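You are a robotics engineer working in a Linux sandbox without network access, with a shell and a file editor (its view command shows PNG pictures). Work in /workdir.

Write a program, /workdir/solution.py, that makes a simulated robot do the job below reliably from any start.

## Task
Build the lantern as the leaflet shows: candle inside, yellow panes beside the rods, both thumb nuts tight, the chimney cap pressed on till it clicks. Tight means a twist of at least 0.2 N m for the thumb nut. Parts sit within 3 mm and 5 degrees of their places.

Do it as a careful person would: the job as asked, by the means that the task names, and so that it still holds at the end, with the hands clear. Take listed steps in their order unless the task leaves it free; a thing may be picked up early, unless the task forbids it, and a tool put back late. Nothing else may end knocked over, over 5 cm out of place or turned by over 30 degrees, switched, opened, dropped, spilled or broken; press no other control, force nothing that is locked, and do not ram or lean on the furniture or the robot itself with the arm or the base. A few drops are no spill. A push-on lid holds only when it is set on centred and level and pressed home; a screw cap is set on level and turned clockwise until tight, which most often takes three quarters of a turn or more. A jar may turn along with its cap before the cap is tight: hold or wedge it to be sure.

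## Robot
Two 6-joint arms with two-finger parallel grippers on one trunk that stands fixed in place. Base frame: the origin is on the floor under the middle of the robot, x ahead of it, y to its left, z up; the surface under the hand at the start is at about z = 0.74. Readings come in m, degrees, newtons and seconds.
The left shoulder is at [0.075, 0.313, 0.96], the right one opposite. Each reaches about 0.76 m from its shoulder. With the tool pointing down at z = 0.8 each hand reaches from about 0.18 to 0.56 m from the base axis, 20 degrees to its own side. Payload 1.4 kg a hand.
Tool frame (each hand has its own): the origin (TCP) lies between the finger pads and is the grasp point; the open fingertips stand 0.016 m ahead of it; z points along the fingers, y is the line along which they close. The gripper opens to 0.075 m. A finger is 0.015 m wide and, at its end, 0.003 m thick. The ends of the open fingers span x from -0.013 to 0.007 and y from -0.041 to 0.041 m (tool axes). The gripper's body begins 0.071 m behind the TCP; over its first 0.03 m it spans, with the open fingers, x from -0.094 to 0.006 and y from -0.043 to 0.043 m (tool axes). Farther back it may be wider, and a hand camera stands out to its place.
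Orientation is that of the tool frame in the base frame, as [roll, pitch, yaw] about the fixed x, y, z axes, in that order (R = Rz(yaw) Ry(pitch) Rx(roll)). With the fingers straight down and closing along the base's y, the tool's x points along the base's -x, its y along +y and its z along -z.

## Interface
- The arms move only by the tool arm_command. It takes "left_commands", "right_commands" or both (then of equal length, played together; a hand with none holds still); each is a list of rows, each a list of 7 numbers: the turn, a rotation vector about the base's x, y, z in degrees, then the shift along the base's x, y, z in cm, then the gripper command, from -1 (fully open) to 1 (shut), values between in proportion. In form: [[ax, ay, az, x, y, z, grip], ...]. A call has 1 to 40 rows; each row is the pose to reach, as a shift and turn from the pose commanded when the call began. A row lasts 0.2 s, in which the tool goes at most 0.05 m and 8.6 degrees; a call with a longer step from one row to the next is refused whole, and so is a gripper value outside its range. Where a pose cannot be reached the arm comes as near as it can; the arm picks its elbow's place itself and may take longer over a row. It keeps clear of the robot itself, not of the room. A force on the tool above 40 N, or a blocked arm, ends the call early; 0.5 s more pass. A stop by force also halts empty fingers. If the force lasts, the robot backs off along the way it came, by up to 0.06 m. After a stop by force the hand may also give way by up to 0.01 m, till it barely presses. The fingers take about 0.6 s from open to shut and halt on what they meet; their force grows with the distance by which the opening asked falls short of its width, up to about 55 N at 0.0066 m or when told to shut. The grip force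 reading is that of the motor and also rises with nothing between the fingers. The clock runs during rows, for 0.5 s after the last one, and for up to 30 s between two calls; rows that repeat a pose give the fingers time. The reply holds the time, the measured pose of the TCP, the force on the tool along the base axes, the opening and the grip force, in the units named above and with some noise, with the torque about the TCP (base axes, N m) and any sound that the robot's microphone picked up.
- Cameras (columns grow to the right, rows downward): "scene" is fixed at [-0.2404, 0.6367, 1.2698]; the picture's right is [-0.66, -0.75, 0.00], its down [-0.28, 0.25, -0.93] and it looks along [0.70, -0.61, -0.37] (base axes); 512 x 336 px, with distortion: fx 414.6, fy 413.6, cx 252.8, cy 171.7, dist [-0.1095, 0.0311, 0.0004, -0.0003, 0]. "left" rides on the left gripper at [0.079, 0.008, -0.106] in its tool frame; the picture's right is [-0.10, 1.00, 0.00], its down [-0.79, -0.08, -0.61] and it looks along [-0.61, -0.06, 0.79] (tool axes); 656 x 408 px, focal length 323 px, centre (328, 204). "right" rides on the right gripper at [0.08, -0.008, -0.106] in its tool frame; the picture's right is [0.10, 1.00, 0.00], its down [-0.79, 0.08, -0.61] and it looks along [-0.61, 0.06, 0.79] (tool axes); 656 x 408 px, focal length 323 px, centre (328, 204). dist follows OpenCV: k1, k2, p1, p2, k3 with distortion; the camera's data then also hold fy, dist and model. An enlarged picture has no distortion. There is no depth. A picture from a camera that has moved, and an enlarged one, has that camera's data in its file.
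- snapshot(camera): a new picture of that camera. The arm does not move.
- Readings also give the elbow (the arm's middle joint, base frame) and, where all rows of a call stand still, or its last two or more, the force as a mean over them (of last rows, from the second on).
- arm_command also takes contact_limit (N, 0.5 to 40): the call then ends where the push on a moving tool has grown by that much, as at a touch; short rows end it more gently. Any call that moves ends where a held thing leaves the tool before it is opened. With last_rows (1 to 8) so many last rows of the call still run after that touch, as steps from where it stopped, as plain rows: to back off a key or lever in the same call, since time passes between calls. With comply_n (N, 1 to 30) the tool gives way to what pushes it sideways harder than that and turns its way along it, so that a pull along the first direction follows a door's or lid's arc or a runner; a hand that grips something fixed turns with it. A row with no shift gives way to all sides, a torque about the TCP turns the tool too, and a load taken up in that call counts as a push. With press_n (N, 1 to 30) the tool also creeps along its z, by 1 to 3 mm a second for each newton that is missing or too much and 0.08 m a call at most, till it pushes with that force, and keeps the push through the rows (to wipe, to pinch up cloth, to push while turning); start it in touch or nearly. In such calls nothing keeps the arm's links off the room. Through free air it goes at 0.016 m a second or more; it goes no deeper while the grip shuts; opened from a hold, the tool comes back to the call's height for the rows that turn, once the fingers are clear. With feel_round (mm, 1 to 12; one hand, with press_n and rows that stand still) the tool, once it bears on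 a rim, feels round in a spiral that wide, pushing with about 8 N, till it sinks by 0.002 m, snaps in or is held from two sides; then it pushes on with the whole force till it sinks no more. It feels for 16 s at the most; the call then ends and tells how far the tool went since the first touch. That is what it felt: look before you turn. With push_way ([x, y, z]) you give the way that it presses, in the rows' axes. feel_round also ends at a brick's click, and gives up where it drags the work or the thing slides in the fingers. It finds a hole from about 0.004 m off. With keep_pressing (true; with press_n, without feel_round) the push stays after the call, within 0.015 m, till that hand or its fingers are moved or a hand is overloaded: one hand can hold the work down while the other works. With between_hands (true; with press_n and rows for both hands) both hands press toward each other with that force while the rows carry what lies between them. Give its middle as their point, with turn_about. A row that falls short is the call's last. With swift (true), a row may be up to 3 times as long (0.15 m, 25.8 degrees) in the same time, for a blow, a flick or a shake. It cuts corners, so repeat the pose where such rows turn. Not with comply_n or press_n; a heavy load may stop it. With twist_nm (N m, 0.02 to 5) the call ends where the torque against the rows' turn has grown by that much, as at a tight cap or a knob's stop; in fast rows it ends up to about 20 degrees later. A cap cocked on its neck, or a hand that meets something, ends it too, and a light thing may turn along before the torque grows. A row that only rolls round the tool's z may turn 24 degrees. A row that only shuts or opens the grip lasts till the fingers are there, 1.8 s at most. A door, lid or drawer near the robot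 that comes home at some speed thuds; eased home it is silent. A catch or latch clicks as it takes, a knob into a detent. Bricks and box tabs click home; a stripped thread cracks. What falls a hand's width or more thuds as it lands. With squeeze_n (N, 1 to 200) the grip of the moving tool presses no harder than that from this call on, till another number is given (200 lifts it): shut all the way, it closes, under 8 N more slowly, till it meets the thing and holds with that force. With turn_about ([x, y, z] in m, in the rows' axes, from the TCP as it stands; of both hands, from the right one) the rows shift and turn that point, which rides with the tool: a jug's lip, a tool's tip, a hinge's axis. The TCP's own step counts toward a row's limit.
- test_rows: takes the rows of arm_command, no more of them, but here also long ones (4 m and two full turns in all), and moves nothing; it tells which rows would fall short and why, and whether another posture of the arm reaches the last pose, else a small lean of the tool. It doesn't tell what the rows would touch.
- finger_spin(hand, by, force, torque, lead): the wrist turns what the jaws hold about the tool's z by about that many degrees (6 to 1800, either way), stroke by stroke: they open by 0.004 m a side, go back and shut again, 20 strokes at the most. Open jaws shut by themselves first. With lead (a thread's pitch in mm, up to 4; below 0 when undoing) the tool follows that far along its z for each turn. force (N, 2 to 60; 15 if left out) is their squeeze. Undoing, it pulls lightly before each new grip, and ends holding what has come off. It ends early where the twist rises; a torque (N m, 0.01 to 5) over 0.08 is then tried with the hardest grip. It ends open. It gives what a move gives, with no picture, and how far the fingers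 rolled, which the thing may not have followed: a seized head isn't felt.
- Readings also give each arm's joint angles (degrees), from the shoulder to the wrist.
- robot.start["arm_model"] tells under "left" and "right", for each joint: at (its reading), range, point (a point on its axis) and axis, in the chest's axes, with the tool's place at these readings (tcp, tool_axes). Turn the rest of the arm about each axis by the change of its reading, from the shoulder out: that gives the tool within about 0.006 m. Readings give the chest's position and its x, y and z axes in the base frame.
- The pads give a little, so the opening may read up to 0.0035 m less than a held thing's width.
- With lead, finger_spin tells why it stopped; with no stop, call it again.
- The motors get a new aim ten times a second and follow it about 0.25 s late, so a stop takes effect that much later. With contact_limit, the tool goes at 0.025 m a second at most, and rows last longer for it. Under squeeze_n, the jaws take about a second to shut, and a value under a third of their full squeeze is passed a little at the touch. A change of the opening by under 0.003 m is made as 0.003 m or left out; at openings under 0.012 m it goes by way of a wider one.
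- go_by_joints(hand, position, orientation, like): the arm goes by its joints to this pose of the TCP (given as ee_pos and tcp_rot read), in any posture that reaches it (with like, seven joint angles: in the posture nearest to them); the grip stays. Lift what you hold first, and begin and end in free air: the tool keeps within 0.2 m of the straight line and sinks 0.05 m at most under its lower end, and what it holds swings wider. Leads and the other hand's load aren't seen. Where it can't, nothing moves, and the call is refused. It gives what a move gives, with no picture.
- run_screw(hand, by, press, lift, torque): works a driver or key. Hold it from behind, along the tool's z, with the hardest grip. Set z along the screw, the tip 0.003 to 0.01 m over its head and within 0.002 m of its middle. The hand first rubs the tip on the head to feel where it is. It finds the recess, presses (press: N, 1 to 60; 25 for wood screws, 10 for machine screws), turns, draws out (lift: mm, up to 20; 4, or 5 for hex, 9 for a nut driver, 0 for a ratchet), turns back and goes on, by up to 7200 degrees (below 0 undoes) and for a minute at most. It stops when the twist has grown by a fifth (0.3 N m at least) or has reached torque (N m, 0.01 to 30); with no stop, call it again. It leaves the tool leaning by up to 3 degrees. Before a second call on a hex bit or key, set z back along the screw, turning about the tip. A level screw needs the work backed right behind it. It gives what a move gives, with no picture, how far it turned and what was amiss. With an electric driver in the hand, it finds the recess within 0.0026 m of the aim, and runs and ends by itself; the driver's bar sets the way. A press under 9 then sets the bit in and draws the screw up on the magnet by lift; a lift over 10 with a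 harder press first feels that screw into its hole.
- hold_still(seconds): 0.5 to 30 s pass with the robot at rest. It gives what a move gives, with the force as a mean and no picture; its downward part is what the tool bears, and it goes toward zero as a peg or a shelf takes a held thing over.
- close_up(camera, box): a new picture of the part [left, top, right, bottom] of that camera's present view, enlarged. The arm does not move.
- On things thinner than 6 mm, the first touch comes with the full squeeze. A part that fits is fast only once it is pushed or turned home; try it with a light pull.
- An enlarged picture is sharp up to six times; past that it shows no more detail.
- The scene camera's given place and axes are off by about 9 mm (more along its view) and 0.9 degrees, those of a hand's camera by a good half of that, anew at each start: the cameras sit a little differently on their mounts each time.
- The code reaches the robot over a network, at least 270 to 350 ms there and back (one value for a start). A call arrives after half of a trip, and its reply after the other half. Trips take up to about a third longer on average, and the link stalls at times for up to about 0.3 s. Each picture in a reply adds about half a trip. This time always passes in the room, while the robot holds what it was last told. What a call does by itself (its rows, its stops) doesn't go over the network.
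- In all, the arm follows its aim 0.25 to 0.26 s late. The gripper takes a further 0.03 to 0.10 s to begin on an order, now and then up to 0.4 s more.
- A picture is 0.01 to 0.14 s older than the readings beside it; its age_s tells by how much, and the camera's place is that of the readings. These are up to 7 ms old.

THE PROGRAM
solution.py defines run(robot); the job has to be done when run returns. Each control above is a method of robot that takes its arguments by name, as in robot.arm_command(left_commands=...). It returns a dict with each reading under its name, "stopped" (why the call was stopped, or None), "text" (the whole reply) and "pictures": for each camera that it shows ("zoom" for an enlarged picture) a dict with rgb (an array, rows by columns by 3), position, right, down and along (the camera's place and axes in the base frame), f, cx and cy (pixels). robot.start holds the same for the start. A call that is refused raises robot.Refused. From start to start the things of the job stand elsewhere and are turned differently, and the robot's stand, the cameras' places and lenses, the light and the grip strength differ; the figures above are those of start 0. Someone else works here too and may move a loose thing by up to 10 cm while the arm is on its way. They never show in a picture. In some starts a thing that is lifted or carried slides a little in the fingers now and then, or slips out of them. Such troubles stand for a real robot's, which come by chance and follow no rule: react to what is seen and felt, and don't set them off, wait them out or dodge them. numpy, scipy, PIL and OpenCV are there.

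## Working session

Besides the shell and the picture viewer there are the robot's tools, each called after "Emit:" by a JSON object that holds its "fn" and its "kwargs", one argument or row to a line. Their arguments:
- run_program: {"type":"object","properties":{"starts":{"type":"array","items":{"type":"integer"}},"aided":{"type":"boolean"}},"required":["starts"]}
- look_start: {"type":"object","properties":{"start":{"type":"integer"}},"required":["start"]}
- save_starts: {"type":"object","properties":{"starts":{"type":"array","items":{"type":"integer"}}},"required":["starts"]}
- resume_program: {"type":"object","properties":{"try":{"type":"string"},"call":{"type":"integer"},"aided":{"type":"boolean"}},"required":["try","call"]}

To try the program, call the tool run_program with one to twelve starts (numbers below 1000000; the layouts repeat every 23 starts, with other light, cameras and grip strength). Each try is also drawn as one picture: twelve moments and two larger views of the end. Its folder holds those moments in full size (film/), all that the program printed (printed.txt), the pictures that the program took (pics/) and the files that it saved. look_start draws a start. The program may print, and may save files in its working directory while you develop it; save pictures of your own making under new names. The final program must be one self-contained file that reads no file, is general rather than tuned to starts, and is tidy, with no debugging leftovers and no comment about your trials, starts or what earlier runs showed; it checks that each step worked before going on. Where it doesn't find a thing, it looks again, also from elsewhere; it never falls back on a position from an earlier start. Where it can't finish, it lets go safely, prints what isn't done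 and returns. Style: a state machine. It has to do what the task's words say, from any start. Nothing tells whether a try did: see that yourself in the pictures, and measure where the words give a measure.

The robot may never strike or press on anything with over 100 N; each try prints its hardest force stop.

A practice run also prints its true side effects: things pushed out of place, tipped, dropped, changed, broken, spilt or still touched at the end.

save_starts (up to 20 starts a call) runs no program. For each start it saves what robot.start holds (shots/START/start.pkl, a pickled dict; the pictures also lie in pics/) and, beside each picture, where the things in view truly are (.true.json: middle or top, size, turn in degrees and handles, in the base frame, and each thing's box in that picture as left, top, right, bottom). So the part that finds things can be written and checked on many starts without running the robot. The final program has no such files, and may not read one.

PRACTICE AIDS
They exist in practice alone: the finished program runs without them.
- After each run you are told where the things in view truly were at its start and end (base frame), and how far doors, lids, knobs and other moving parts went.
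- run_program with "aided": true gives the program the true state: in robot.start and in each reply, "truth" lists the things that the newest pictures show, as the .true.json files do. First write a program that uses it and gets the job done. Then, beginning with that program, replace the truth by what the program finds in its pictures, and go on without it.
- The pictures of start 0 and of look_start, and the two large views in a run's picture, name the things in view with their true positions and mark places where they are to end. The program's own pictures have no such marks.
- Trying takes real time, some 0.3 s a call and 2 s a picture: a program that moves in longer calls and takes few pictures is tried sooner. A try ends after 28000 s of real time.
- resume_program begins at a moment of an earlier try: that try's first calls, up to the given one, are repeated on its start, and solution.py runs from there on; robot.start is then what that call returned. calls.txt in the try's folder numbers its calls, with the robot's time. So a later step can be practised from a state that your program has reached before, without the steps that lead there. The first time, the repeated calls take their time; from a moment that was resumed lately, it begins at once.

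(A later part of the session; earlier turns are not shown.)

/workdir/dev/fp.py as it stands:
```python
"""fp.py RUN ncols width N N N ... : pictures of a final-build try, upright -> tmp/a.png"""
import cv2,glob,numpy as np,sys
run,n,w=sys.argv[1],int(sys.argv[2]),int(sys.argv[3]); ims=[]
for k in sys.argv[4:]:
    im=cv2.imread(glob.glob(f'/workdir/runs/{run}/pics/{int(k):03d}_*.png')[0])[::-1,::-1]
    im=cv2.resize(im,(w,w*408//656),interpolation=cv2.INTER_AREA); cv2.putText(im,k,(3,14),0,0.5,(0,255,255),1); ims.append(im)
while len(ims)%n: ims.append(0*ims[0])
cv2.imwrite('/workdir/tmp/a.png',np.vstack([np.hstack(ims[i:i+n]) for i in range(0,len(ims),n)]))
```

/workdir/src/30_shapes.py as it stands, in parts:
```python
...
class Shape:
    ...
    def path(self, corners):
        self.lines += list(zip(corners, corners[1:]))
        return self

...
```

```bash
cd /workdir; awk '$1>=336 && $1<=652{printf "%.1f ", $2-p} {p=$2}' runs/074_start372/calls.txt; echo; echo; awk '$1>=675 && $1<=780{printf "%.1f ", $2-p} {p=$2}' runs/074_start372/calls.txt; echo; echo; awk '$1>=200 && $1<=262{printf "%d%s:%.1f ", $1, substr($4,1,1), $2-p} {p=$2}' runs/074_start378/calls.txt; echo; echo;  awk '$1>=106 && $1<=160{printf "%d%s:%.1f ", $1, substr($4,1,1), $2-p} {p=$2}' runs/074_start378/calls.txt; ls runs/074_start372/pics | grep png | awk -F_ '$1>=360{print $1}' | tr '\n' ' '; grep -n "THREAD\|PITCH" src/35_parts.py
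```

```text
1.6 2.2 0.4 0.6 10.2 0.3 4.0 1.8 1.2 2.2 4.0 6.0 0.4 0.6 6.1 3.1 3.0 2.1 4.9 4.9 4.8 1.6 0.4 0.6 5.1 1.8 3.5 1.8 1.3 1.8 1.6 3.4 1.6 1.3 1.8 1.1 3.4 2.1 1.3 2.0 1.1 3.4 1.6 1.3 1.9 1.6 3.5 1.8 1.3 1.8 1.5 3.5 1.8 1.3 1.9 1.2 3.4 1.7 1.3 1.9 1.1 3.4 1.8 1.2 1.9 1.0 3.5 1.7 1.2 1.9 1.2 3.5 1.6 1.3 1.9 1.6 3.5 1.6 1.2 2.5 1.5 3.5 1.6 1.2 1.9 1.6 3.4 1.5 1.3 2.3 1.1 3.4 1.8 1.3 2.4 1.6 3.4 1.7 1.2 1.9 1.5 3.5 1.6 1.3 1.9 1.7 3.4 1.2 1.3 1.8 1.1 3.5 2.5 1.2 1.8 1.7 3.4 1.6 1.2 1.9 1.5 3.5 1.9 1.3 1.8 1.6 3.4 1.1 1.2 1.9 1.7 3.4 1.2 1.2 1.9 1.6 3.4 1.9 1.2 1.8 1.6 3.4 1.9 1.3 1.9 1.2 3.5 1.2 1.2 1.9 1.6 3.4 1.8 1.2 2.4 1.5 3.5 1.6 1.2 1.9 1.1 3.5 1.8 1.2 2.4 1.5 3.5 1.7 1.3 1.8 1.1 3.4 1.8 1.3 1.9 1.1 3.5 1.6 1.4 1.8 1.1 3.4 1.7 1.2 1.5 1.4 1.3 1.0 3.5 1.6 1.3 1.4 1.5 1.2 1.6 3.5 1.2 1.3 1.4 1.5 1.2 1.6 3.4 1.6 1.3 1.5 1.4 1.3 1.1 3.5 1.2 1.3 1.4 1.5 1.3 1.1 3.5 1.0 1.2 1.5 1.5 1.2 1.6 3.4 1.6 1.2 1.4 1.4 1.3 1.1 3.4 1.2 1.3 1.4 1.5 1.3 1.0 3.5 1.6 1.2 1.6 1.5 1.2 1.6 3.5 1.6 1.2 1.5 1.4 1.3 1.6 3.4 1.6 1.2 1.5 1.4 1.4 1.5 3.4 1.6 1.2 1.5 1.4 1.3 1.6 3.5 1.5 1.2 1.4 1.7 1.3 1.0 3.4 1.6 1.3 1.5 1.4 1.3 1.6 3.4 1.1 1.3 1.4 1.5 1.2 1.6 3.5 1.0 1.2 1.7 1.4 1.3 1.6 3.4 1.6 1.3 1.6 1.4 1.3 1.5 3.5 1.5 1.3 1.4 1.5 1.1 3.2 1.6 1.3 1.4 1.3 1.5 2.1 5.8 3.5 0.3 4.7 

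0.6 7.7 1.7 3.7 2.1 1.3 3.4 1.6 4.6 1.6 1.2 3.5 1.5 4.5 1.5 1.3 3.5 1.1 4.6 2.0 1.3 3.4 1.6 4.7 2.1 1.2 3.5 1.2 4.7 1.0 1.3 3.5 1.5 4.5 1.6 1.3 3.5 1.1 4.4 1.7 1.2 3.5 1.5 4.8 1.6 1.3 3.5 1.0 4.5 1.8 1.3 3.7 1.1 4.4 1.6 1.3 1.5 1.4 1.5 1.4 1.5 1.4 1.5 1.4 1.6 4.4 1.6 1.3 1.5 1.5 1.4 1.5 1.5 1.4 1.5 1.4 1.6 4.5 1.5 1.3 1.4 1.5 1.5 1.4 1.4 1.5 1.5 1.4 1.6 4.4 1.6 1.3 1.4 1.6 3.1 1.0 1.3 1.4 1.5 1.2 1.1 2.0 5.2 0.3 6.0 0.4 

200a:2.7 201a:6.7 202c:0.3 203c:0.6 204a:4.7 205a:3.0 206a:3.0 207a:2.1 208c:0.3 209c:0.6 210a:1.9 211a:1.3 212a:1.5 213a:2.1 214c:0.3 215c:0.6 216a:8.8 217c:0.3 218a:4.1 219a:1.0 220a:1.8 221a:2.6 222a:6.7 223a:9.3 224a:1.9 225c:0.3 226c:0.6 227a:4.5 228a:3.1 229a:2.0 230c:0.3 231c:0.6 232a:4.5 233a:1.3 234a:1.5 235a:2.1 236c:0.3 237c:0.6 238a:9.9 239a:3.8 240c:0.4 241a:4.0 242a:1.6 243a:1.2 244a:2.6 245a:5.3 246a:9.1 247a:1.6 248c:0.3 249c:0.6 250a:4.6 251a:3.0 252a:3.1 253a:2.0 254c:0.3 255c:0.6 256a:4.6 257a:1.2 258a:1.6 259a:2.0 260c:0.4 261c:0.5 262a:9.6 

106a:2.0 107a:1.2 108a:1.6 109a:2.0 110c:0.3 111c:0.6 112a:6.4 113c:0.4 114a:4.0 115a:1.6 116a:1.2 117a:2.7 118a:4.2 119a:3.3 120c:0.3 121c:0.6 122a:4.5 123a:3.1 124a:3.0 125a:2.1 126c:0.3 127c:0.5 128a:2.2 129a:3.0 130a:3.1 131a:3.0 132a:2.0 133c:0.4 134c:0.5 135a:2.2 136a:3.1 137a:3.0 138a:3.0 139a:2.1 140a:4.9 141a:4.8 142a:4.8 143a:1.7 144c:0.3 145c:0.6 146a:2.1 147a:3.1 148a:3.0 149a:3.1 150a:2.0 151c:0.3 152c:0.6 153a:2.0 154a:1.2 155a:1.1 156a:2.0 157c:0.3 158c:0.6 159a:5.6 160c:0.3 364 367 374 375 379 380 386 387 389 396 397 407 408 710 713 714 715 717 720 722 730 731 734 735 840 843 844 845 847 849 852 859 860 865 866 872 873 894 897 898 899 901 903 90:FASTENERS, THREAD, PITCH = (NUT, CAP), 6.3 * MM, 1 * MM
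```

```bash
cd /workdir; awk '$1>=263 && $1<=382{printf "%d%s:%.1f ", $1, substr($4,1,1), $2-p} {p=$2}' runs/074_start378/calls.txt; echo; echo; awk '$1>=161 && $1<=199{printf "%d%s:%.1f ", $1, substr($4,1,1), $2-p} {p=$2}' runs/074_start378/calls.txt; echo; python3 - <<'EOF'
import glob,os
c=[l.split()[0] for l in open('/workdir/runs/074_start378/calls.txt') if 'arm_command' not in l]
p=sorted(os.path.basename(f)[:3] for f in glob.glob('/workdir/runs/074_start378/pics/*.png') if not os.path.basename(f).startswith('000'))
print(len(c),len(p)); print(' '.join(f'{a}:{b}' for a,b in zip(c,p) if 100<int(a)<390))
EOF
```

```text
263a:3.7 264c:0.3 265a:4.0 266a:2.6 267a:1.2 268a:2.7 269a:4.6 270a:6.5 271c:0.3 272c:2.5 273a:4.5 274a:3.1 275a:3.0 276a:2.1 277c:0.3 278c:2.5 279a:4.4 280a:5.3 281a:2.2 282a:1.5 283c:0.3 284c:0.6 285a:4.5 286a:2.0 287c:0.4 288c:2.3 289a:4.6 290a:1.2 291a:1.6 292a:2.0 293c:0.3 294c:0.6 295a:7.6 296c:0.3 297a:4.1 298a:1.5 299a:1.3 300a:2.6 301a:1.9 302a:6.9 303c:0.3 304c:0.6 305a:4.6 306a:3.0 307a:3.0 308a:2.1 309c:0.3 310c:0.6 311a:4.6 312a:1.2 313a:1.6 314a:2.0 315c:0.3 316c:0.6 317a:6.3 318c:0.4 319a:4.2 320a:1.6 321a:1.2 322a:1.9 323a:1.8 324a:1.8 325a:1.9 326a:1.2 327a:1.6 328a:2.0 329c:0.3 330a:7.2 331c:0.3 332a:4.0 333a:1.6 334a:1.2 335a:2.1 336a:6.2 337a:4.9 338c:0.3 339c:0.6 340a:5.2 341a:3.0 342a:3.0 343a:2.1 344c:0.3 345c:0.6 346a:1.6 347a:1.2 348a:1.6 349a:2.2 350c:0.5 351c:0.6 352a:6.8 353c:0.4 354a:4.0 355a:1.6 356a:1.2 357a:1.8 358a:4.8 359a:8.0 360c:0.3 361c:0.7 362a:7.0 363a:3.1 364a:2.0 365a:5.1 366a:4.8 367a:4.9 368a:1.6 369c:0.4 370c:0.6 371a:5.4 372a:3.1 373a:3.0 374a:2.1 375c:0.3 376c:0.6 377a:7.1 378a:1.7 379a:3.2 380a:1.6 381a:1.2 382a:3.4 

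161a:4.0 162a:1.6 163a:1.2 164a:2.7 165a:4.3 166a:8.5 167c:0.3 168c:0.5 169a:4.6 170a:3.0 171a:3.1 172a:2.0 173c:0.4 174c:0.5 175a:2.0 176a:1.2 177a:1.6 178a:2.0 179c:0.3 180c:0.6 181a:8.4 182c:0.3 183a:4.1 184a:1.5 185a:1.3 186a:1.8 187a:1.9 188a:1.8 189a:1.9 190a:1.2 191a:1.5 192a:2.1 193c:0.3 194a:6.2 195c:0.3 196a:4.2 197a:1.6 198a:1.2 199a:2.7 
146 146
104:129 105:130 110:136 111:137 113:139 120:147 121:148 126:154 127:155 133:162 134:163 144:175 145:176 151:182 152:183 157:189 158:190 160:192 167:200 168:201 173:207 174:208 179:213 180:214 182:217 193:228 195:231 202:238 203:239 208:245 209:246 214:251 215:252 217:255 225:264 226:265 230:269 231:270 236:275 237:276 240:280 248:289 249:290 254:295 255:296 260:301 261:302 264:306 271:313 272:314 277:320 278:321 283:326 284:327 287:330 288:331 293:337 294:338 296:340 303:348 304:349 309:354 310:355 315:360 316:361 318:363 329:375 331:377 338:385 339:386 344:391 345:392 350:397 351:398 353:400 360:408 361:409 369:417 370:418 375:424 376:425
```

```bash
cd /workdir; python3 dev/fp.py 074_start378 4 420 313 314 320 321 326 327 330 331; grep -h -o "out of reach[^|]*|[^|]*" runs/0[4-7]*/replies.txt | cut -c1-170 | sed -E 's/[-0-9.]+/N/g' | sort | uniq -c | sort -rn | head; grep -l "out of reach" runs/0[5-7]*/printed.txt runs/0[5-7]*/trace.txt
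```

```text
      5 out of reach, approached as far as the arm can: row N (row N: the arm would meet the other arm; short by N m and N degrees) | right_ee_pos: [N, N, N]
      1 out of reach, approached as far as the arm can: row N (row N: the arm would meet the other arm; short by N m and N degrees) | right_ee_pos: [N, N, N] 
      1 out of reach, approached as far as the arm can: row N (row N: the arm would meet the other arm; short by N m and N degrees) | right_ee_pos: [N, N, N
runs/060_start324/printed.txt
runs/070_start359/printed.txt
runs/074_start378/printed.txt
runs/060_start324/trace.txt
```

View /workdir/tmp/a.png

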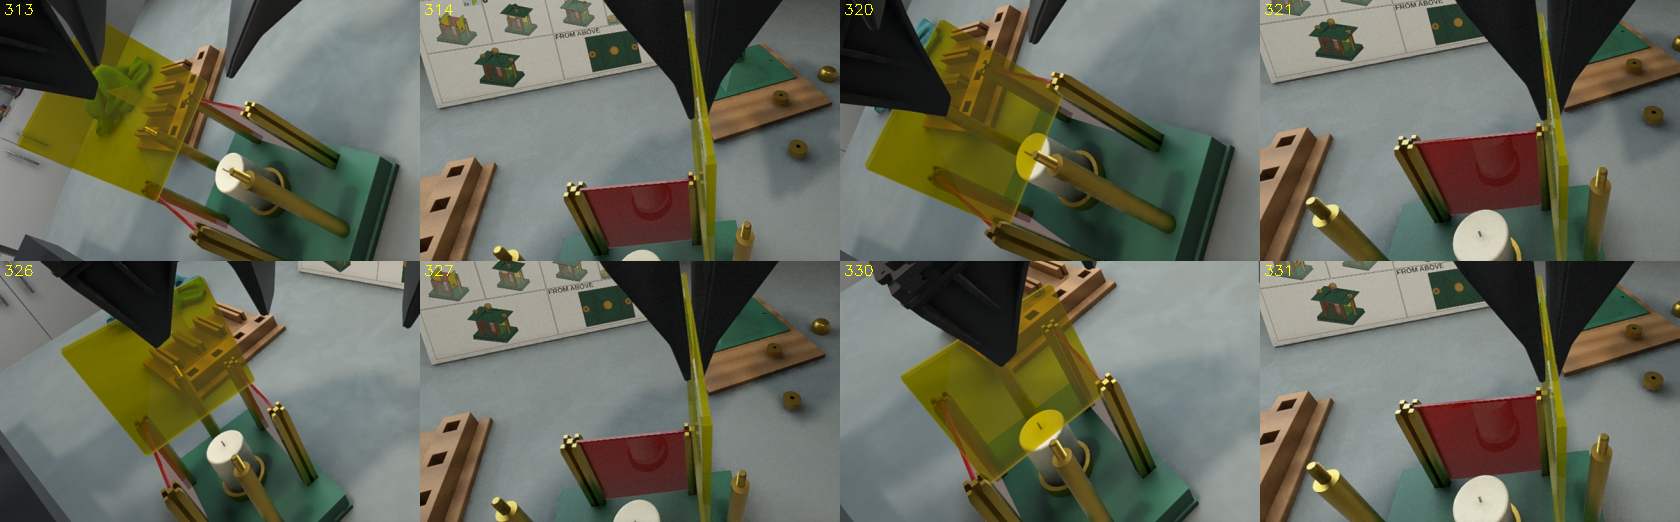

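```bash
cd /workdir; cmp solution.py old/final_C.py
```

```text
(no output)
```

Emit:
{"fn": "run_program", "kwargs": {
  "starts": [382,383,384,385,386,387,388,389,390,391,392]
}}

```text
start 382: the program ran to its end; ended at 1365 s after 617 calls; force stops 0; side effects: none; picture: runs/075_start382/film.png
truly, at the start (base frame, m): lantern base middle [0.499, -0.075, 0.813], turned -100.0 degrees; grooved post middle [0.601, 0.148, 0.812], turned -83.0 degrees; grooved post middle [0.555, 0.143, 0.812], turned -83.0 degrees; grooved post middle [0.51, 0.137, 0.812], turned -83.0 degrees; grooved post middle [0.464, 0.132, 0.812], turned -83.0 degrees; red glass pane middle [0.587, 0.253, 0.802], turned -83.0 degrees; red glass pane middle [0.541, 0.248, 0.802], turned -83.0 degrees; yellow glass pane middle [0.499, 0.242, 0.802], turned -83.0 degrees; yellow glass pane middle [0.453, 0.237, 0.802], turned -83.0 degrees; pillar candle middle [0.38, -0.184, 0.77], turned 10.0 degrees; lantern roof middle [0.595, -0.31, 0.781], turned -90.0 degrees; thumb nut middle [0.432, -0.276, 0.747], turned -155.0 degrees; thumb nut middle [0.485, -0.337, 0.757], turned 90.0 degrees; chimney cap middle [0.392, -0.426, 0.752], turned -77.0 degrees; teal t-shirt middle [0.503, 0.489, 0.772], its own corners (two of the hem, then the upper outer ends) [[0.424, 0.485, 0.741], [0.496, 0.493, 0.741], [0.552, 0.391, 0.741], [0.448, 0.566, 0.741]], the middle of its top edge [0.587, 0.466, 0.745], 20% lying open; pane stand middle [0.525, 0.205, 0.757], turned -83.0 degrees
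truly, at the end (base frame, m): lantern base middle [0.272, -0.024, 0.813], turned -104.0 degrees; grooved post middle [0.235, 0.037, 0.808], turned -104.0 degrees; grooved post middle [0.211, -0.06, 0.808], turned 166.0 degrees; grooved post middle [0.332, 0.013, 0.808], turned -104.0 degrees; grooved post middle [0.308, -0.084, 0.808], turned -104.0 degrees; red glass pane middle [0.223, -0.012, 0.816], turned -104.0 degrees; red glass pane middle [0.32, -0.036, 0.816], turned -104.0 degrees; yellow glass pane middle [0.284, 0.025, 0.816], turned -14.0 degrees; yellow glass pane middle [0.259, -0.073, 0.816], turned -14.0 degrees; pillar candle middle [0.271, -0.024, 0.794], turned -34.0 degrees; lantern roof middle [0.272, -0.023, 0.901], turned -104.0 degrees; thumb nut middle [0.291, 0.054, 0.882], turned 135.0 degrees; thumb nut middle [0.253, -0.101, 0.882], turned 111.0 degrees; chimney cap middle [0.272, -0.023, 0.936], turned 15.0 degrees; pane stand middle [0.524, 0.204, 0.757], turned -82.0 degrees; teal t-shirt middle [0.503, 0.489, 0.772], its own corners (two of the hem, then the upper outer ends) [[0.424, 0.485, 0.741], [0.496, 0.493, 0.741], [0.552, 0.391, 0.741], [0.448, 0.566, 0.741]], the middle of its top edge [0.587, 0.466, 0.745], 20% lying open

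start 383: the program ran to its end; ended at 1465 s after 642 calls; force stops 0; side effects: none; picture: runs/075_start383/film.png
truly, at the start (base frame, m): lantern base middle [0.464, -0.023, 0.813], turned -105.0 degrees; grooved post middle [0.611, 0.168, 0.812], turned -90.0 degrees; grooved post middle [0.565, 0.168, 0.812], turned -90.0 degrees; grooved post middle [0.519, 0.167, 0.812], turned -90.0 degrees; grooved post middle [0.473, 0.167, 0.812], turned -90.0 degrees; red glass pane middle [0.608, 0.274, 0.802], turned -90.0 degrees; red glass pane middle [0.562, 0.274, 0.802], turned -90.0 degrees; yellow glass pane middle [0.519, 0.273, 0.802], turned -90.0 degrees; yellow glass pane middle [0.473, 0.273, 0.802], turned -90.0 degrees; pillar candle middle [0.511, -0.202, 0.78], turned 81.0 degrees; lantern roof middle [0.681, -0.366, 0.78], turned 81.0 degrees; thumb nut middle [0.388, -0.315, 0.747], turned -56.0 degrees; thumb nut middle [0.485, -0.337, 0.757], turned 90.0 degrees; chimney cap middle [0.397, -0.438, 0.752], turned -64.0 degrees; teal t-shirt middle [0.503, 0.489, 0.772], its own corners (two of the hem, then the upper outer ends) [[0.424, 0.485, 0.741], [0.496, 0.493, 0.741], [0.552, 0.391, 0.741], [0.448, 0.566, 0.741]], the middle of its top edge [0.587, 0.466, 0.745], 20% lying open; square parts board middle [0.56, -0.31, 0.745], turned -90.0 degrees
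truly, at the end (base frame, m): lantern base middle [0.292, -0.013, 0.813], turned -106.0 degrees; grooved post middle [0.258, 0.048, 0.808], turned -107.0 degrees; grooved post middle [0.231, -0.048, 0.808], turned 165.0 degrees; grooved post middle [0.354, 0.021, 0.808], turned -105.0 degrees; grooved post middle [0.327, -0.075, 0.808], turned -106.0 degrees; red glass pane middle [0.244, 0.0, 0.816], turned 74.0 degrees; red glass pane middle [0.34, -0.027, 0.816], turned 74.0 degrees; yellow glass pane middle [0.306, 0.035, 0.816], turned 165.0 degrees; yellow glass pane middle [0.279, -0.062, 0.816], turned 164.0 degrees; pillar candle middle [0.293, -0.014, 0.794], turned 140.0 degrees; lantern roof middle [0.293, -0.013, 0.901], turned 75.0 degrees; thumb nut middle [0.271, -0.09, 0.882], turned 129.0 degrees; chimney cap middle [0.293, -0.013, 0.936], turned 19.0 degrees; teal t-shirt middle [0.503, 0.489, 0.772], its own corners (two of the hem, then the upper outer ends) [[0.424, 0.485, 0.741], [0.496, 0.493, 0.741], [0.552, 0.391, 0.741], [0.448, 0.566, 0.741]], the middle of its top edge [0.587, 0.466, 0.745], 20% lying open; pane stand middle [0.544, 0.232, 0.757], turned -89.0 degrees; square parts board middle [0.56, -0.31, 0.745], turned -90.0 degrees

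start 384: the program ran to its end; ended at 1498 s after 661 calls; force stops 0; side effects: none; picture: runs/075_start384/film.png
truly, at the start (base frame, m): lantern base middle [0.502, 0.045, 0.813], turned -79.0 degrees; grooved post middle [0.605, 0.256, 0.812], turned -90.0 degrees; grooved post middle [0.559, 0.255, 0.812], turned -90.0 degrees; grooved post middle [0.513, 0.255, 0.812], turned -90.0 degrees; grooved post middle [0.467, 0.255, 0.812], turned -90.0 degrees; red glass pane middle [0.603, 0.362, 0.802], turned -90.0 degrees; red glass pane middle [0.557, 0.361, 0.802], turned -90.0 degrees; yellow glass pane middle [0.514, 0.361, 0.802], turned -90.0 degrees; yellow glass pane middle [0.468, 0.361, 0.802], turned -90.0 degrees; pillar candle middle [0.419, -0.115, 0.77], turned 134.0 degrees; lantern roof middle [0.654, -0.292, 0.781], turned 165.0 degrees; thumb nut middle [0.37, -0.173, 0.747], turned 93.0 degrees; thumb nut middle [0.507, -0.259, 0.757], turned 87.0 degrees; chimney cap middle [0.473, -0.352, 0.757], turned 155.0 degrees; teal t-shirt middle [0.503, 0.589, 0.772], its own corners (two of the hem, then the upper outer ends) [[0.424, 0.585, 0.741], [0.496, 0.593, 0.741], [0.552, 0.491, 0.741], [0.448, 0.666, 0.741]], the middle of its top edge [0.587, 0.567, 0.745], 20% lying open; square parts board middle [0.584, -0.236, 0.745], turned -93.0 degrees
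truly, at the end (base frame, m): lantern base middle [0.28, -0.016, 0.813], turned -81.0 degrees; grooved post middle [0.223, 0.026, 0.808], turned -171.0 degrees; grooved post middle [0.321, 0.042, 0.808], turned -171.0 degrees; grooved post middle [0.238, -0.073, 0.808], turned -171.0 degrees; grooved post middle [0.337, -0.057, 0.808], turned -171.0 degrees; red glass pane middle [0.231, -0.023, 0.816], turned 99.0 degrees; red glass pane middle [0.329, -0.008, 0.816], turned 99.0 degrees; yellow glass pane middle [0.272, 0.034, 0.816], turned -171.0 degrees; yellow glass pane middle [0.288, -0.065, 0.816], turned -171.0 degrees; pillar candle middle [0.28, -0.016, 0.794], turned 143.0 degrees; lantern roof middle [0.279, -0.015, 0.901], turned -81.0 degrees; thumb nut middle [0.268, 0.063, 0.882], turned -174.0 degrees; thumb nut middle [0.293, -0.095, 0.882], turned 89.0 degrees; chimney cap middle [0.279, -0.015, 0.936], turned -49.0 degrees; pane stand middle [0.535, 0.319, 0.757], turned -89.0 degrees; striped cloth middle [0.477, -0.515, 0.761], its own corners [[0.583, -0.501, 0.753], [0.55, -0.593, 0.741], [0.472, -0.566, 0.788], [0.414, -0.419, 0.741]], 25% lying open

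start 385: the program ran to its end; ended at 1435 s after 628 calls; force stops 0; side effects: none; picture: runs/075_start385/film.png
truly, at the start (base frame, m): lantern base middle [0.465, 0.146, 0.813], turned -78.0 degrees; grooved post middle [0.601, 0.362, 0.812], turned -82.0 degrees; grooved post middle [0.555, 0.356, 0.812], turned -82.0 degrees; grooved post middle [0.509, 0.349, 0.812], turned -82.0 degrees; grooved post middle [0.464, 0.343, 0.812], turned -82.0 degrees; red glass pane middle [0.584, 0.467, 0.802], turned -82.0 degrees; red glass pane middle [0.539, 0.46, 0.802], turned -82.0 degrees; yellow glass pane middle [0.496, 0.454, 0.802], turned -82.0 degrees; yellow glass pane middle [0.451, 0.448, 0.802], turned -82.0 degrees; pillar candle middle [0.421, -0.011, 0.77], turned -145.0 degrees; lantern roof middle [0.655, -0.128, 0.781], turned -174.0 degrees; thumb nut middle [0.498, -0.069, 0.757], turned 115.0 degrees; thumb nut middle [0.485, -0.137, 0.757], turned 90.0 degrees; chimney cap middle [0.419, -0.204, 0.752], turned 144.0 degrees; striped cloth middle [0.477, -0.415, 0.761], its own corners [[0.583, -0.401, 0.753], [0.55, -0.493, 0.741], [0.472, -0.466, 0.788], [0.414, -0.319, 0.741]], 25% lying open; teal t-shirt middle [0.503, 0.689, 0.772], its own corners (two of the hem, then the upper outer ends) [[0.424, 0.685, 0.741], [0.496, 0.693, 0.741], [0.552, 0.591, 0.741], [0.448, 0.766, 0.741]], the middle of its top edge [0.587, 0.666, 0.745], 20% lying open
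truly, at the end (base frame, m): lantern base middle [0.292, -0.02, 0.813], turned -83.0 degrees; grooved post middle [0.236, 0.024, 0.808], turned -173.0 degrees; grooved post middle [0.335, 0.036, 0.808], turned -173.0 degrees; grooved post middle [0.248, -0.076, 0.808], turned -173.0 degrees; grooved post middle [0.347, -0.063, 0.808], turned -173.0 degrees; red glass pane middle [0.242, -0.025, 0.816], turned 97.0 degrees; red glass pane middle [0.341, -0.014, 0.816], turned 97.0 degrees; yellow glass pane middle [0.285, 0.03, 0.816], turned -173.0 degrees; yellow glass pane middle [0.298, -0.069, 0.816], turned -173.0 degrees; pillar candle middle [0.291, -0.02, 0.794], turned -167.0 degrees; lantern roof middle [0.291, -0.019, 0.901], turned -83.0 degrees; thumb nut middle [0.302, -0.099, 0.882], turned -171.0 degrees; thumb nut middle [0.282, 0.06, 0.882], turned 65.0 degrees; chimney cap middle [0.291, -0.019, 0.936], turned 167.0 degrees; striped cloth middle [0.477, -0.415, 0.761], its own corners [[0.583, -0.401, 0.753], [0.55, -0.493, 0.741], [0.472, -0.466, 0.788], [0.414, -0.319, 0.741]], 25% lying open; pane stand middle [0.524, 0.42, 0.757], turned -81.0 degrees

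start 386: the program ran to its end; ended at 1489 s after 624 calls; force stops 0; side effects: none; picture: runs/075_start386/film.png
truly, at the start (base frame, m): lantern base middle [0.481, -0.059, 0.813], turned -98.0 degrees; grooved post middle [0.628, 0.183, 0.812], turned -80.0 degrees; grooved post middle [0.582, 0.175, 0.812], turned -80.0 degrees; grooved post middle [0.537, 0.168, 0.812], turned -80.0 degrees; grooved post middle [0.492, 0.16, 0.812], turned -80.0 degrees; red glass pane middle [0.608, 0.287, 0.802], turned -80.0 degrees; red glass pane middle [0.563, 0.28, 0.802], turned -80.0 degrees; yellow glass pane middle [0.521, 0.272, 0.802], turned -80.0 degrees; yellow glass pane middle [0.475, 0.265, 0.802], turned -80.0 degrees; pillar candle middle [0.483, -0.225, 0.78], turned -160.0 degrees; lantern roof middle [0.616, -0.359, 0.781], turned 170.0 degrees; thumb nut middle [0.409, -0.28, 0.747], turned 22.0 degrees; thumb nut middle [0.479, -0.354, 0.757], turned 89.0 degrees; chimney cap middle [0.408, -0.41, 0.752], turned -93.0 degrees; teal t-shirt middle [0.503, 0.489, 0.772], its own corners (two of the hem, then the upper outer ends) [[0.424, 0.485, 0.741], [0.496, 0.493, 0.741], [0.552, 0.391, 0.741], [0.448, 0.566, 0.741]], the middle of its top edge [0.587, 0.466, 0.745], 20% lying open; square parts board middle [0.555, -0.329, 0.745], turned -91.0 degrees
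truly, at the end (base frame, m): lantern base middle [0.283, -0.021, 0.813], turned -98.0 degrees; grooved post middle [0.241, 0.035, 0.808], turned 172.0 degrees; grooved post middle [0.34, 0.021, 0.808], turned -98.0 degrees; grooved post middle [0.227, -0.064, 0.808], turned 172.0 degrees; grooved post middle [0.326, -0.078, 0.808], turned 172.0 degrees; red glass pane middle [0.233, -0.014, 0.816], turned -98.0 degrees; red glass pane middle [0.333, -0.029, 0.816], turned -98.0 degrees; yellow glass pane middle [0.29, 0.028, 0.816], turned -8.0 degrees; yellow glass pane middle [0.276, -0.071, 0.816], turned -8.0 degrees; pillar candle middle [0.282, -0.021, 0.794], turned -137.0 degrees; lantern roof middle [0.282, -0.02, 0.901], turned -98.0 degrees; thumb nut middle [0.294, 0.058, 0.882], turned -43.0 degrees; thumb nut middle [0.272, -0.101, 0.882], turned 127.0 degrees; chimney cap middle [0.282, -0.02, 0.936], turned -11.0 degrees; teal t-shirt middle [0.503, 0.489, 0.772], its own corners (two of the hem, then the upper outer ends) [[0.424, 0.485, 0.741], [0.496, 0.493, 0.741], [0.552, 0.391, 0.741], [0.448, 0.566, 0.741]], the middle of its top edge [0.587, 0.466, 0.745], 20% lying open; pane stand middle [0.55, 0.234, 0.757], turned -80.0 degrees

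start 387: the program ran to its end; ended at 1373 s after 605 calls; force stops 0; side effects: none; picture: runs/075_start387/film.png
truly, at the start (base frame, m): lantern base middle [0.486, -0.028, 0.813], turned -85.0 degrees; grooved post middle [0.626, 0.181, 0.812], turned -80.0 degrees; grooved post middle [0.581, 0.173, 0.812], turned -80.0 degrees; grooved post middle [0.536, 0.165, 0.812], turned -80.0 degrees; grooved post middle [0.49, 0.156, 0.812], turned -80.0 degrees; red glass pane middle [0.606, 0.285, 0.802], turned -80.0 degrees; red glass pane middle [0.561, 0.277, 0.802], turned -80.0 degrees; yellow glass pane middle [0.518, 0.269, 0.802], turned -80.0 degrees; yellow glass pane middle [0.473, 0.261, 0.802], turned -80.0 degrees; pillar candle middle [0.372, -0.185, 0.77], turned -25.0 degrees; lantern roof middle [0.652, -0.412, 0.781], turned -118.0 degrees; thumb nut middle [0.371, -0.264, 0.747], turned 89.0 degrees; thumb nut middle [0.482, -0.36, 0.757], turned 89.0 degrees; chimney cap middle [0.452, -0.447, 0.758], turned 55.0 degrees; teal t-shirt middle [0.503, 0.489, 0.772], its own corners (two of the hem, then the upper outer ends) [[0.424, 0.485, 0.741], [0.496, 0.493, 0.741], [0.552, 0.391, 0.741], [0.448, 0.566, 0.741]], the middle of its top edge [0.587, 0.466, 0.745], 20% lying open; square parts board middle [0.558, -0.333, 0.745], turned -91.0 degrees
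truly, at the end (base frame, m): lantern base middle [0.29, -0.012, 0.813], turned -88.0 degrees; grooved post middle [0.238, 0.036, 0.808], turned -178.0 degrees; grooved post middle [0.338, 0.04, 0.808], turned -178.0 degrees; grooved post middle [0.242, -0.064, 0.808], turned -178.0 degrees; grooved post middle [0.342, -0.06, 0.808], turned -178.0 degrees; red glass pane middle [0.24, -0.014, 0.816], turned -88.0 degrees; red glass pane middle [0.34, -0.01, 0.816], turned -88.0 degrees; yellow glass pane middle [0.288, 0.038, 0.816], turned 2.0 degrees; yellow glass pane middle [0.292, -0.062, 0.816], turned 2.0 degrees; pillar candle middle [0.289, -0.011, 0.794], turned -10.0 degrees; lantern roof middle [0.291, -0.011, 0.901], turned -88.0 degrees; thumb nut middle [0.287, 0.068, 0.882], turned -126.0 degrees; thumb nut middle [0.293, -0.092, 0.882], turned 120.0 degrees; chimney cap middle [0.291, -0.011, 0.936], turned -141.0 degrees; teal t-shirt middle [0.503, 0.489, 0.772], its own corners (two of the hem, then the upper outer ends) [[0.424, 0.485, 0.741], [0.496, 0.493, 0.741], [0.552, 0.391, 0.741], [0.448, 0.566, 0.741]], the middle of its top edge [0.587, 0.466, 0.745], 20% lying open; pane stand middle [0.549, 0.232, 0.757], turned -79.0 degrees

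start 388: the program ran to its end; ended at 1432 s after 618 calls; force stops 0; side effects: none; picture: runs/075_start388/film.png
truly, at the start (base frame, m): lantern base middle [0.481, 0.04, 0.813], turned -97.0 degrees; grooved post middle [0.625, 0.273, 0.812], turned -79.0 degrees; grooved post middle [0.58, 0.265, 0.812], turned -79.0 degrees; grooved post middle [0.535, 0.256, 0.812], turned -79.0 degrees; grooved post middle [0.49, 0.248, 0.812], turned -79.0 degrees; red glass pane middle [0.604, 0.377, 0.802], turned -79.0 degrees; red glass pane middle [0.559, 0.369, 0.802], turned -79.0 degrees; yellow glass pane middle [0.517, 0.361, 0.802], turned -79.0 degrees; yellow glass pane middle [0.472, 0.352, 0.802], turned -79.0 degrees; pillar candle middle [0.513, -0.113, 0.78], turned -146.0 degrees; lantern roof middle [0.619, -0.242, 0.781], turned 178.0 degrees; thumb nut middle [0.418, -0.168, 0.747], turned 121.0 degrees; thumb nut middle [0.485, -0.237, 0.757], turned 90.0 degrees; chimney cap middle [0.488, -0.373, 0.752], turned -162.0 degrees; striped cloth middle [0.477, -0.515, 0.761], its own corners [[0.583, -0.501, 0.753], [0.55, -0.593, 0.741], [0.472, -0.566, 0.788], [0.414, -0.419, 0.741]], 25% lying open; teal t-shirt middle [0.503, 0.589, 0.772], its own corners (two of the hem, then the upper outer ends) [[0.424, 0.585, 0.741], [0.496, 0.593, 0.741], [0.552, 0.491, 0.741], [0.448, 0.666, 0.741]], the middle of its top edge [0.587, 0.566, 0.745], 20% lying open
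truly, at the end (base frame, m): lantern base middle [0.273, -0.016, 0.813], turned -93.0 degrees; grooved post middle [0.226, 0.037, 0.808], turned 177.0 degrees; grooved post middle [0.325, 0.031, 0.808], turned -93.0 degrees; grooved post middle [0.22, -0.063, 0.808], turned 177.0 degrees; grooved post middle [0.319, -0.069, 0.808], turned 177.0 degrees; red glass pane middle [0.222, -0.013, 0.816], turned -93.0 degrees; red glass pane middle [0.322, -0.019, 0.816], turned -93.0 degrees; yellow glass pane middle [0.275, 0.034, 0.816], turned 176.0 degrees; yellow glass pane middle [0.269, -0.066, 0.816], turned 177.0 degrees; pillar candle middle [0.273, -0.015, 0.794], turned -120.0 degrees; lantern roof middle [0.272, -0.015, 0.901], turned -93.0 degrees; thumb nut middle [0.277, 0.064, 0.882], turned -157.0 degrees; thumb nut middle [0.268, -0.096, 0.882], turned 96.0 degrees; chimney cap middle [0.272, -0.015, 0.936], turned -106.0 degrees; pane stand middle [0.545, 0.322, 0.757], turned -79.0 degrees; striped cloth middle [0.477, -0.515, 0.761], its own corners [[0.583, -0.501, 0.753], [0.55, -0.593, 0.741], [0.472, -0.566, 0.788], [0.414, -0.419, 0.741]], 25% lying open

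start 389: the program ran to its end; ended at 1582 s after 704 calls; force stops 0; side effects: none; picture: runs/075_start389/film.png
truly, at the start (base frame, m): lantern base middle [0.507, -0.042, 0.813], turned -92.0 degrees; grooved post middle [0.593, 0.137, 0.812], turned -95.0 degrees; grooved post middle [0.547, 0.141, 0.812], turned -95.0 degrees; grooved post middle [0.501, 0.145, 0.812], turned -95.0 degrees; grooved post middle [0.456, 0.149, 0.812], turned -95.0 degrees; red glass pane middle [0.601, 0.242, 0.802], turned -95.0 degrees; yellow glass pane middle [0.513, 0.25, 0.802], turned -95.0 degrees; yellow glass pane middle [0.467, 0.255, 0.802], turned -95.0 degrees; pillar candle middle [0.455, -0.162, 0.769], turned -14.0 degrees; lantern roof middle [0.64, -0.3, 0.781], turned 5.0 degrees; thumb nut middle [0.442, -0.278, 0.752], turned 0.0 degrees; thumb nut middle [0.485, -0.337, 0.757], turned 90.0 degrees; chimney cap middle [0.484, -0.436, 0.757], turned 40.0 degrees; teal t-shirt middle [0.503, 0.489, 0.772], its own corners (two of the hem, then the upper outer ends) [[0.424, 0.485, 0.741], [0.496, 0.493, 0.741], [0.552, 0.391, 0.741], [0.448, 0.566, 0.741]], the middle of its top edge [0.587, 0.467, 0.745], 20% lying open; striped cloth middle [0.477, -0.615, 0.761], its own corners [[0.583, -0.601, 0.753], [0.55, -0.693, 0.741], [0.472, -0.666, 0.788], [0.414, -0.519, 0.741]], 25% lying open; square parts board middle [0.56, -0.31, 0.745], turned -90.0 degrees
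truly, at the end (base frame, m): lantern base middle [0.277, -0.016, 0.813], turned -93.0 degrees; grooved post middle [0.229, 0.036, 0.808], turned 177.0 degrees; grooved post middle [0.329, 0.031, 0.808], turned -92.0 degrees; grooved post middle [0.225, -0.064, 0.808], turned 177.0 degrees; grooved post middle [0.324, -0.069, 0.808], turned 177.0 degrees; red glass pane middle [0.227, -0.014, 0.816], turned 88.0 degrees; red glass pane middle [0.327, -0.019, 0.816], turned 87.0 degrees; yellow glass pane middle [0.279, 0.033, 0.816], turned 177.0 degrees; yellow glass pane middle [0.275, -0.066, 0.816], turned 177.0 degrees; pillar candle middle [0.277, -0.017, 0.794], turned 15.0 degrees; lantern roof middle [0.276, -0.015, 0.901], turned 87.0 degrees; thumb nut middle [0.273, -0.096, 0.882], turned 30.0 degrees; thumb nut middle [0.281, 0.064, 0.882], turned -112.0 degrees; chimney cap middle [0.276, -0.015, 0.936], turned 177.0 degrees; teal t-shirt middle [0.503, 0.489, 0.772], its own corners (two of the hem, then the upper outer ends) [[0.424, 0.485, 0.741], [0.496, 0.493, 0.741], [0.552, 0.391, 0.741], [0.448, 0.566, 0.741]], the middle of its top edge [0.587, 0.467, 0.745], 20% lying open; pane stand middle [0.536, 0.206, 0.757], turned -96.0 degrees

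start 390: the program ran to its end; ended at 1431 s after 635 calls; force stops 0; side effects: none; picture: runs/075_start390/film.png
truly, at the start (base frame, m): lantern base middle [0.494, 0.069, 0.813], turned -84.0 degrees; grooved post middle [0.622, 0.244, 0.812], turned -89.0 degrees; grooved post middle [0.576, 0.243, 0.812], turned -89.0 degrees; grooved post middle [0.53, 0.242, 0.812], turned -89.0 degrees; grooved post middle [0.484, 0.242, 0.812], turned -89.0 degrees; red glass pane middle [0.619, 0.35, 0.802], turned -89.0 degrees; red glass pane middle [0.573, 0.349, 0.802], turned -89.0 degrees; yellow glass pane middle [0.53, 0.348, 0.802], turned -89.0 degrees; yellow glass pane middle [0.484, 0.348, 0.802], turned -89.0 degrees; pillar candle middle [0.419, -0.093, 0.77], turned -133.0 degrees; lantern roof middle [0.64, -0.268, 0.781], turned -178.0 degrees; thumb nut middle [0.416, -0.21, 0.747], turned 98.0 degrees; thumb nut middle [0.485, -0.237, 0.757], turned 90.0 degrees; chimney cap middle [0.432, -0.37, 0.752], turned 103.0 degrees; striped cloth middle [0.477, -0.515, 0.761], its own corners [[0.583, -0.501, 0.753], [0.55, -0.593, 0.741], [0.472, -0.566, 0.788], [0.414, -0.419, 0.741]], 25% lying open; teal t-shirt middle [0.503, 0.589, 0.772], its own corners (two of the hem, then the upper outer ends) [[0.424, 0.585, 0.741], [0.496, 0.593, 0.741], [0.552, 0.491, 0.741], [0.448, 0.666, 0.741]], the middle of its top edge [0.587, 0.566, 0.745], 20% lying open
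truly, at the end (base frame, m): lantern base middle [0.281, -0.016, 0.813], turned -87.0 degrees; grooved post middle [0.228, 0.031, 0.808], turned -177.0 degrees; grooved post middle [0.328, 0.037, 0.808], turned -177.0 degrees; grooved post middle [0.234, -0.069, 0.808], turned -177.0 degrees; grooved post middle [0.334, -0.063, 0.808], turned -177.0 degrees; red glass pane middle [0.231, -0.019, 0.816], turned 93.0 degrees; red glass pane middle [0.331, -0.013, 0.816], turned 93.0 degrees; yellow glass pane middle [0.278, 0.033, 0.816], turned -177.0 degrees; yellow glass pane middle [0.284, -0.066, 0.816], turned -177.0 degrees; pillar candle middle [0.281, -0.016, 0.794], turned -129.0 degrees; lantern roof middle [0.281, -0.015, 0.901], turned -87.0 degrees; thumb nut middle [0.277, 0.064, 0.882], turned 1.0 degrees; thumb nut middle [0.286, -0.096, 0.882], turned 75.0 degrees; chimney cap middle [0.281, -0.015, 0.936], turned 149.0 degrees; pane stand middle [0.552, 0.309, 0.757], turned -89.0 degrees; striped cloth middle [0.477, -0.515, 0.761], its own corners [[0.583, -0.501, 0.753], [0.55, -0.593, 0.741], [0.472, -0.566, 0.788], [0.414, -0.419, 0.741]], 25% lying open

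start 391: the program ran to its end; ended at 1386 s after 602 calls; force stops 0; side effects: none; picture: runs/075_start391/film.png
truly, at the start (base frame, m): lantern base middle [0.486, 0.076, 0.813], turned -106.0 degrees; grooved post middle [0.592, 0.258, 0.812], turned -90.0 degrees; grooved post middle [0.546, 0.258, 0.812], turned -90.0 degrees; grooved post middle [0.5, 0.258, 0.812], turned -90.0 degrees; grooved post middle [0.454, 0.257, 0.812], turned -90.0 degrees; red glass pane middle [0.589, 0.364, 0.802], turned -90.0 degrees; red glass pane middle [0.543, 0.364, 0.802], turned -90.0 degrees; yellow glass pane middle [0.501, 0.364, 0.802], turned -90.0 degrees; yellow glass pane middle [0.455, 0.363, 0.802], turned -90.0 degrees; pillar candle middle [0.371, -0.104, 0.77], turned -67.0 degrees; lantern roof middle [0.603, -0.239, 0.781], turned -95.0 degrees; thumb nut middle [0.39, -0.193, 0.747], turned 150.0 degrees; chimney cap middle [0.479, -0.353, 0.757], turned 7.0 degrees; striped cloth middle [0.477, -0.515, 0.761], its own corners [[0.583, -0.501, 0.753], [0.55, -0.593, 0.741], [0.472, -0.566, 0.788], [0.414, -0.419, 0.741]], 25% lying open; teal t-shirt middle [0.503, 0.589, 0.772], its own corners (two of the hem, then the upper outer ends) [[0.424, 0.585, 0.741], [0.496, 0.593, 0.741], [0.552, 0.491, 0.741], [0.448, 0.666, 0.741]], the middle of its top edge [0.587, 0.566, 0.745], 20% lying open; pane stand middle [0.522, 0.324, 0.757], turned -90.0 degrees
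truly, at the end (base frame, m): lantern base middle [0.28, -0.013, 0.813], turned -101.0 degrees; grooved post middle [0.24, 0.046, 0.808], turned -101.0 degrees; grooved post middle [0.221, -0.053, 0.808], turned 169.0 degrees; grooved post middle [0.338, 0.026, 0.808], turned -101.0 degrees; grooved post middle [0.319, -0.072, 0.808], turned 169.0 degrees; red glass pane middle [0.23, -0.004, 0.816], turned 79.0 degrees; red glass pane middle [0.328, -0.023, 0.816], turned 79.0 degrees; yellow glass pane middle [0.289, 0.036, 0.816], turned 169.0 degrees; yellow glass pane middle [0.269, -0.063, 0.816], turned 169.0 degrees; pillar candle middle [0.279, -0.013, 0.794], turned -79.0 degrees; lantern roof middle [0.28, -0.013, 0.901], turned -101.0 degrees; thumb nut middle [0.295, 0.065, 0.882], turned 87.0 degrees; thumb nut middle [0.264, -0.092, 0.882], turned 96.0 degrees; chimney cap middle [0.28, -0.013, 0.936], turned 125.0 degrees; pane stand middle [0.524, 0.324, 0.757], turned -89.0 degrees; striped cloth middle [0.477, -0.515, 0.761], its own corners [[0.583, -0.501, 0.753], [0.55, -0.593, 0.741], [0.472, -0.566, 0.788], [0.414, -0.419, 0.741]], 25% lying open

start 392: the program ran to its end; ended at 1524 s after 647 calls; force stops 0; side effects: none; picture: runs/075_start392/film.png
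truly, at the start (base frame, m): lantern base middle [0.475, 0.079, 0.813], turned -76.0 degrees; grooved post middle [0.532, 0.251, 0.812], turned -98.0 degrees; grooved post middle [0.486, 0.258, 0.812], turned -98.0 degrees; grooved post middle [0.441, 0.264, 0.812], turned -98.0 degrees; red glass pane middle [0.591, 0.35, 0.802], turned -98.0 degrees; red glass pane middle [0.545, 0.356, 0.802], turned -98.0 degrees; yellow glass pane middle [0.503, 0.363, 0.802], turned -98.0 degrees; yellow glass pane middle [0.457, 0.369, 0.802], turned -98.0 degrees; pillar candle middle [0.4, -0.108, 0.77], turned -123.0 degrees; lantern roof middle [0.632, -0.312, 0.781], turned -157.0 degrees; thumb nut middle [0.503, -0.176, 0.757], turned 30.0 degrees; chimney cap middle [0.446, -0.32, 0.758], turned 8.0 degrees; striped cloth middle [0.477, -0.515, 0.761], its own corners [[0.583, -0.501, 0.753], [0.55, -0.593, 0.741], [0.472, -0.566, 0.788], [0.414, -0.419, 0.741]], 25% lying open; teal t-shirt middle [0.503, 0.589, 0.772], its own corners (two of the hem, then the upper outer ends) [[0.424, 0.585, 0.741], [0.496, 0.593, 0.741], [0.552, 0.491, 0.741], [0.448, 0.666, 0.741]], the middle of its top edge [0.587, 0.566, 0.745], 20% lying open; pane stand middle [0.518, 0.32, 0.757], turned -98.0 degrees; square parts board middle [0.565, -0.227, 0.745], turned -88.0 degrees
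truly, at the end (base frame, m): lantern base middle [0.276, -0.017, 0.813], turned -84.0 degrees; grooved post middle [0.221, 0.028, 0.808], turned -174.0 degrees; grooved post middle [0.321, 0.039, 0.808], turned -174.0 degrees; grooved post middle [0.231, -0.072, 0.808], turned -174.0 degrees; grooved post middle [0.331, -0.061, 0.808], turned -174.0 degrees; red glass pane middle [0.226, -0.022, 0.816], turned 96.0 degrees; red glass pane middle [0.326, -0.011, 0.816], turned 96.0 degrees; yellow glass pane middle [0.27, 0.033, 0.816], turned -174.0 degrees; yellow glass pane middle [0.281, -0.066, 0.816], turned -174.0 degrees; pillar candle middle [0.275, -0.017, 0.794], turned -117.0 degrees; lantern roof middle [0.275, -0.016, 0.901], turned -84.0 degrees; thumb nut middle [0.285, -0.096, 0.882], turned 48.0 degrees; thumb nut middle [0.268, 0.063, 0.882], turned -161.0 degrees; chimney cap middle [0.275, -0.016, 0.936], turned 57.0 degrees; pane stand middle [0.519, 0.317, 0.757], turned -98.0 degrees; striped cloth middle [0.477, -0.515, 0.761], its own corners [[0.583, -0.501, 0.753], [0.55, -0.593, 0.741], [0.472, -0.566, 0.788], [0.414, -0.419, 0.741]], 25% lying open
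```

```bash
cd /workdir; cmp solution.py old/final_C.py && echo same; cat runs/075_*/printed.txt | wc -c
python3 - <<'EOF'
import numpy as np
D={
382:"272 -24 -104|235 37 211 -60 332 13 308 -84|223 -12 320 -36|284 25 259 -73|271 -24|272 -23|291 54 253 -101|272 -23",
383:"292 -13 -106|258 48 231 -48 354 21 327 -75|244 0 340 -27|306 35 279 -62|293 -14|293 -13|271 -90|293 -13",
384:"280 -16 -81|223 26 321 42 238 -73 337 -57|231 -23 329 -8|272 34 288 -65|280 -16|279 -15|268 63 293 -95|279 -15",
385:"292 -20 -83|236 24 335 36 248 -76 347 -63|242 -25 341 -14|285 30 298 -69|291 -20|291 -19|302 -99 282 60|291 -19",
386:"283 -21 -98|241 35 340 21 227 -64 326 -78|233 -14 333 -29|290 28 276 -71|282 -21|282 -20|294 58 272 -101|282 -20",
387:"290 -12 -88|238 36 338 40 242 -64 342 -60|240 -14 340 -10|288 38 292 -62|289 -11|291 -11|287 68 293 -92|291 -11",
388:"273 -16 -93|226 37 325 31 220 -63 319 -69|222 -13 322 -19|275 34 269 -66|273 -15|272 -15|277 64 268 -96|272 -15",
389:"277 -16 -93|229 36 329 31 225 -64 324 -69|227 -14 327 -19|279 33 275 -66|277 -17|276 -15|273 -96 281 64|276 -15",
390:"281 -16 -87|228 31 328 37 234 -69 334 -63|231 -19 331 -13|278 33 284 -66|281 -16|281 -15|277 64 286 -96|281 -15",
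391:"280 -13 -101|240 46 221 -53 338 26 319 -72|230 -4 328 -23|289 36 269 -63|279 -13|280 -13|295 65 264 -92|280 -13",
392:"276 -17 -84|221 28 321 39 231 -72 331 -61|226 -22 326 -11|270 33 281 -66|275 -17|275 -16|285 -96 268 63|275 -16"}
P=[(50,50),(0,50),(50,0),(0,0),(0,0),(80,0),(0,0)]
for s,t in D.items():
    b,*r=[np.array(x.split(),float) for x in t.split('|')]; a=np.radians(b[2]); R=np.array([[np.cos(a),-np.sin(a)],[np.sin(a),np.cos(a)]])
    print(s,[round(float(np.linalg.norm(np.abs((v.reshape(-1,2)-b[:2])@R)-p,axis=1).max()),1) for v,p in zip(r,P)])
EOF
python3 dev/fp.py 075_start383 3 520 $(ls runs/075_start383/pics | grep png | tail -6 | cut -c1-3 | sed 's/^0*//')
for s in 383 389; do echo == $s; awk '{k=substr($4,1,1)} {printf "%s", (k=="a")?".":(k=="c")?"C":"S"} NR%100==0{print " "NR}' runs/075_start$s/calls.txt; echo; done
```

```text
same
0
382 [0.8, 0.5, 1.0, 1.0, 1.0, 0.7, 1.0]
383 [1.1, 0.8, 1.2, 1.4, 1.0, 1.1, 1.0]
384 [1.0, 0.9, 0.6, 0.0, 1.4, 0.5, 1.4]
385 [0.9, 1.2, 1.0, 1.0, 1.4, 0.6, 1.4]
386 [0.8, 1.1, 0.5, 1.0, 1.4, 0.8, 1.4]
387 [0.4, 0.3, 0.3, 1.4, 1.4, 0.2, 1.4]
388 [1.4, 1.1, 1.4, 1.0, 1.4, 0.8, 1.4]
389 [0.9, 0.6, 1.1, 1.0, 1.4, 0.2, 1.4]
390 [0.6, 0.4, 1.0, 0.0, 1.0, 0.8, 1.0]
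391 [0.8, 1.2, 1.7, 1.0, 0.0, 0.9, 0.0]
392 [1.2, 0.8, 0.8, 1.0, 1.4, 0.8, 1.4]
== 383
SS..S.C.C.C.C..C.C.C.C..SS.SSS.C.C.C.C.S.C.C.C.C.C.C.................C.C......CC..CC...CC.C......CC. 100
...CC.....CC....CC.C......CC....CC....CC.C........CC....CC...CC....CC.C..........C.C......CC....CC.. 200
..CC.C.......CC....CC....CC..C.......CC....CC....CC..C......CC..CC....CC.C......CC....CC...CC....CC. 300
C...........C.C......CC...CC....CC.C......CC.......CC.....CC........................................ 400
............................................................C..CCC.C.C.C......CC...CC............... 500
...................................................................................C..CCC.C.C.C..... 600
.CC..CC...CC...................C..CCC.C.C.
== 389
SS..S.C.C.C.C..C.C.C.C..SS.SSS.C.C.C.C.C.C.C.C.C.C.S.C.C.C..........C.C...................C.C......C 100
C...CC...CC...CC.C......CC...CC....CC...CC....CC.C......CC....CC....CC.C......CC....CC....CC.C...... 200
....C.C......CC....CC....CC..C.......CC...CC....CC..C.......CC...CC....CC..C......CC....CC....CC.C.. 300
....CC...CC....CC.C............C.C......CC....CC....CC.C.......CC..CC............................... 400
.................................................................................................... 500
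............................C..CCC.C.C.C..........C......CC..CC..................................... 600
....................................................C..CCC.C.C..C......CC..CC................C..CCC. 700
C.C.
```

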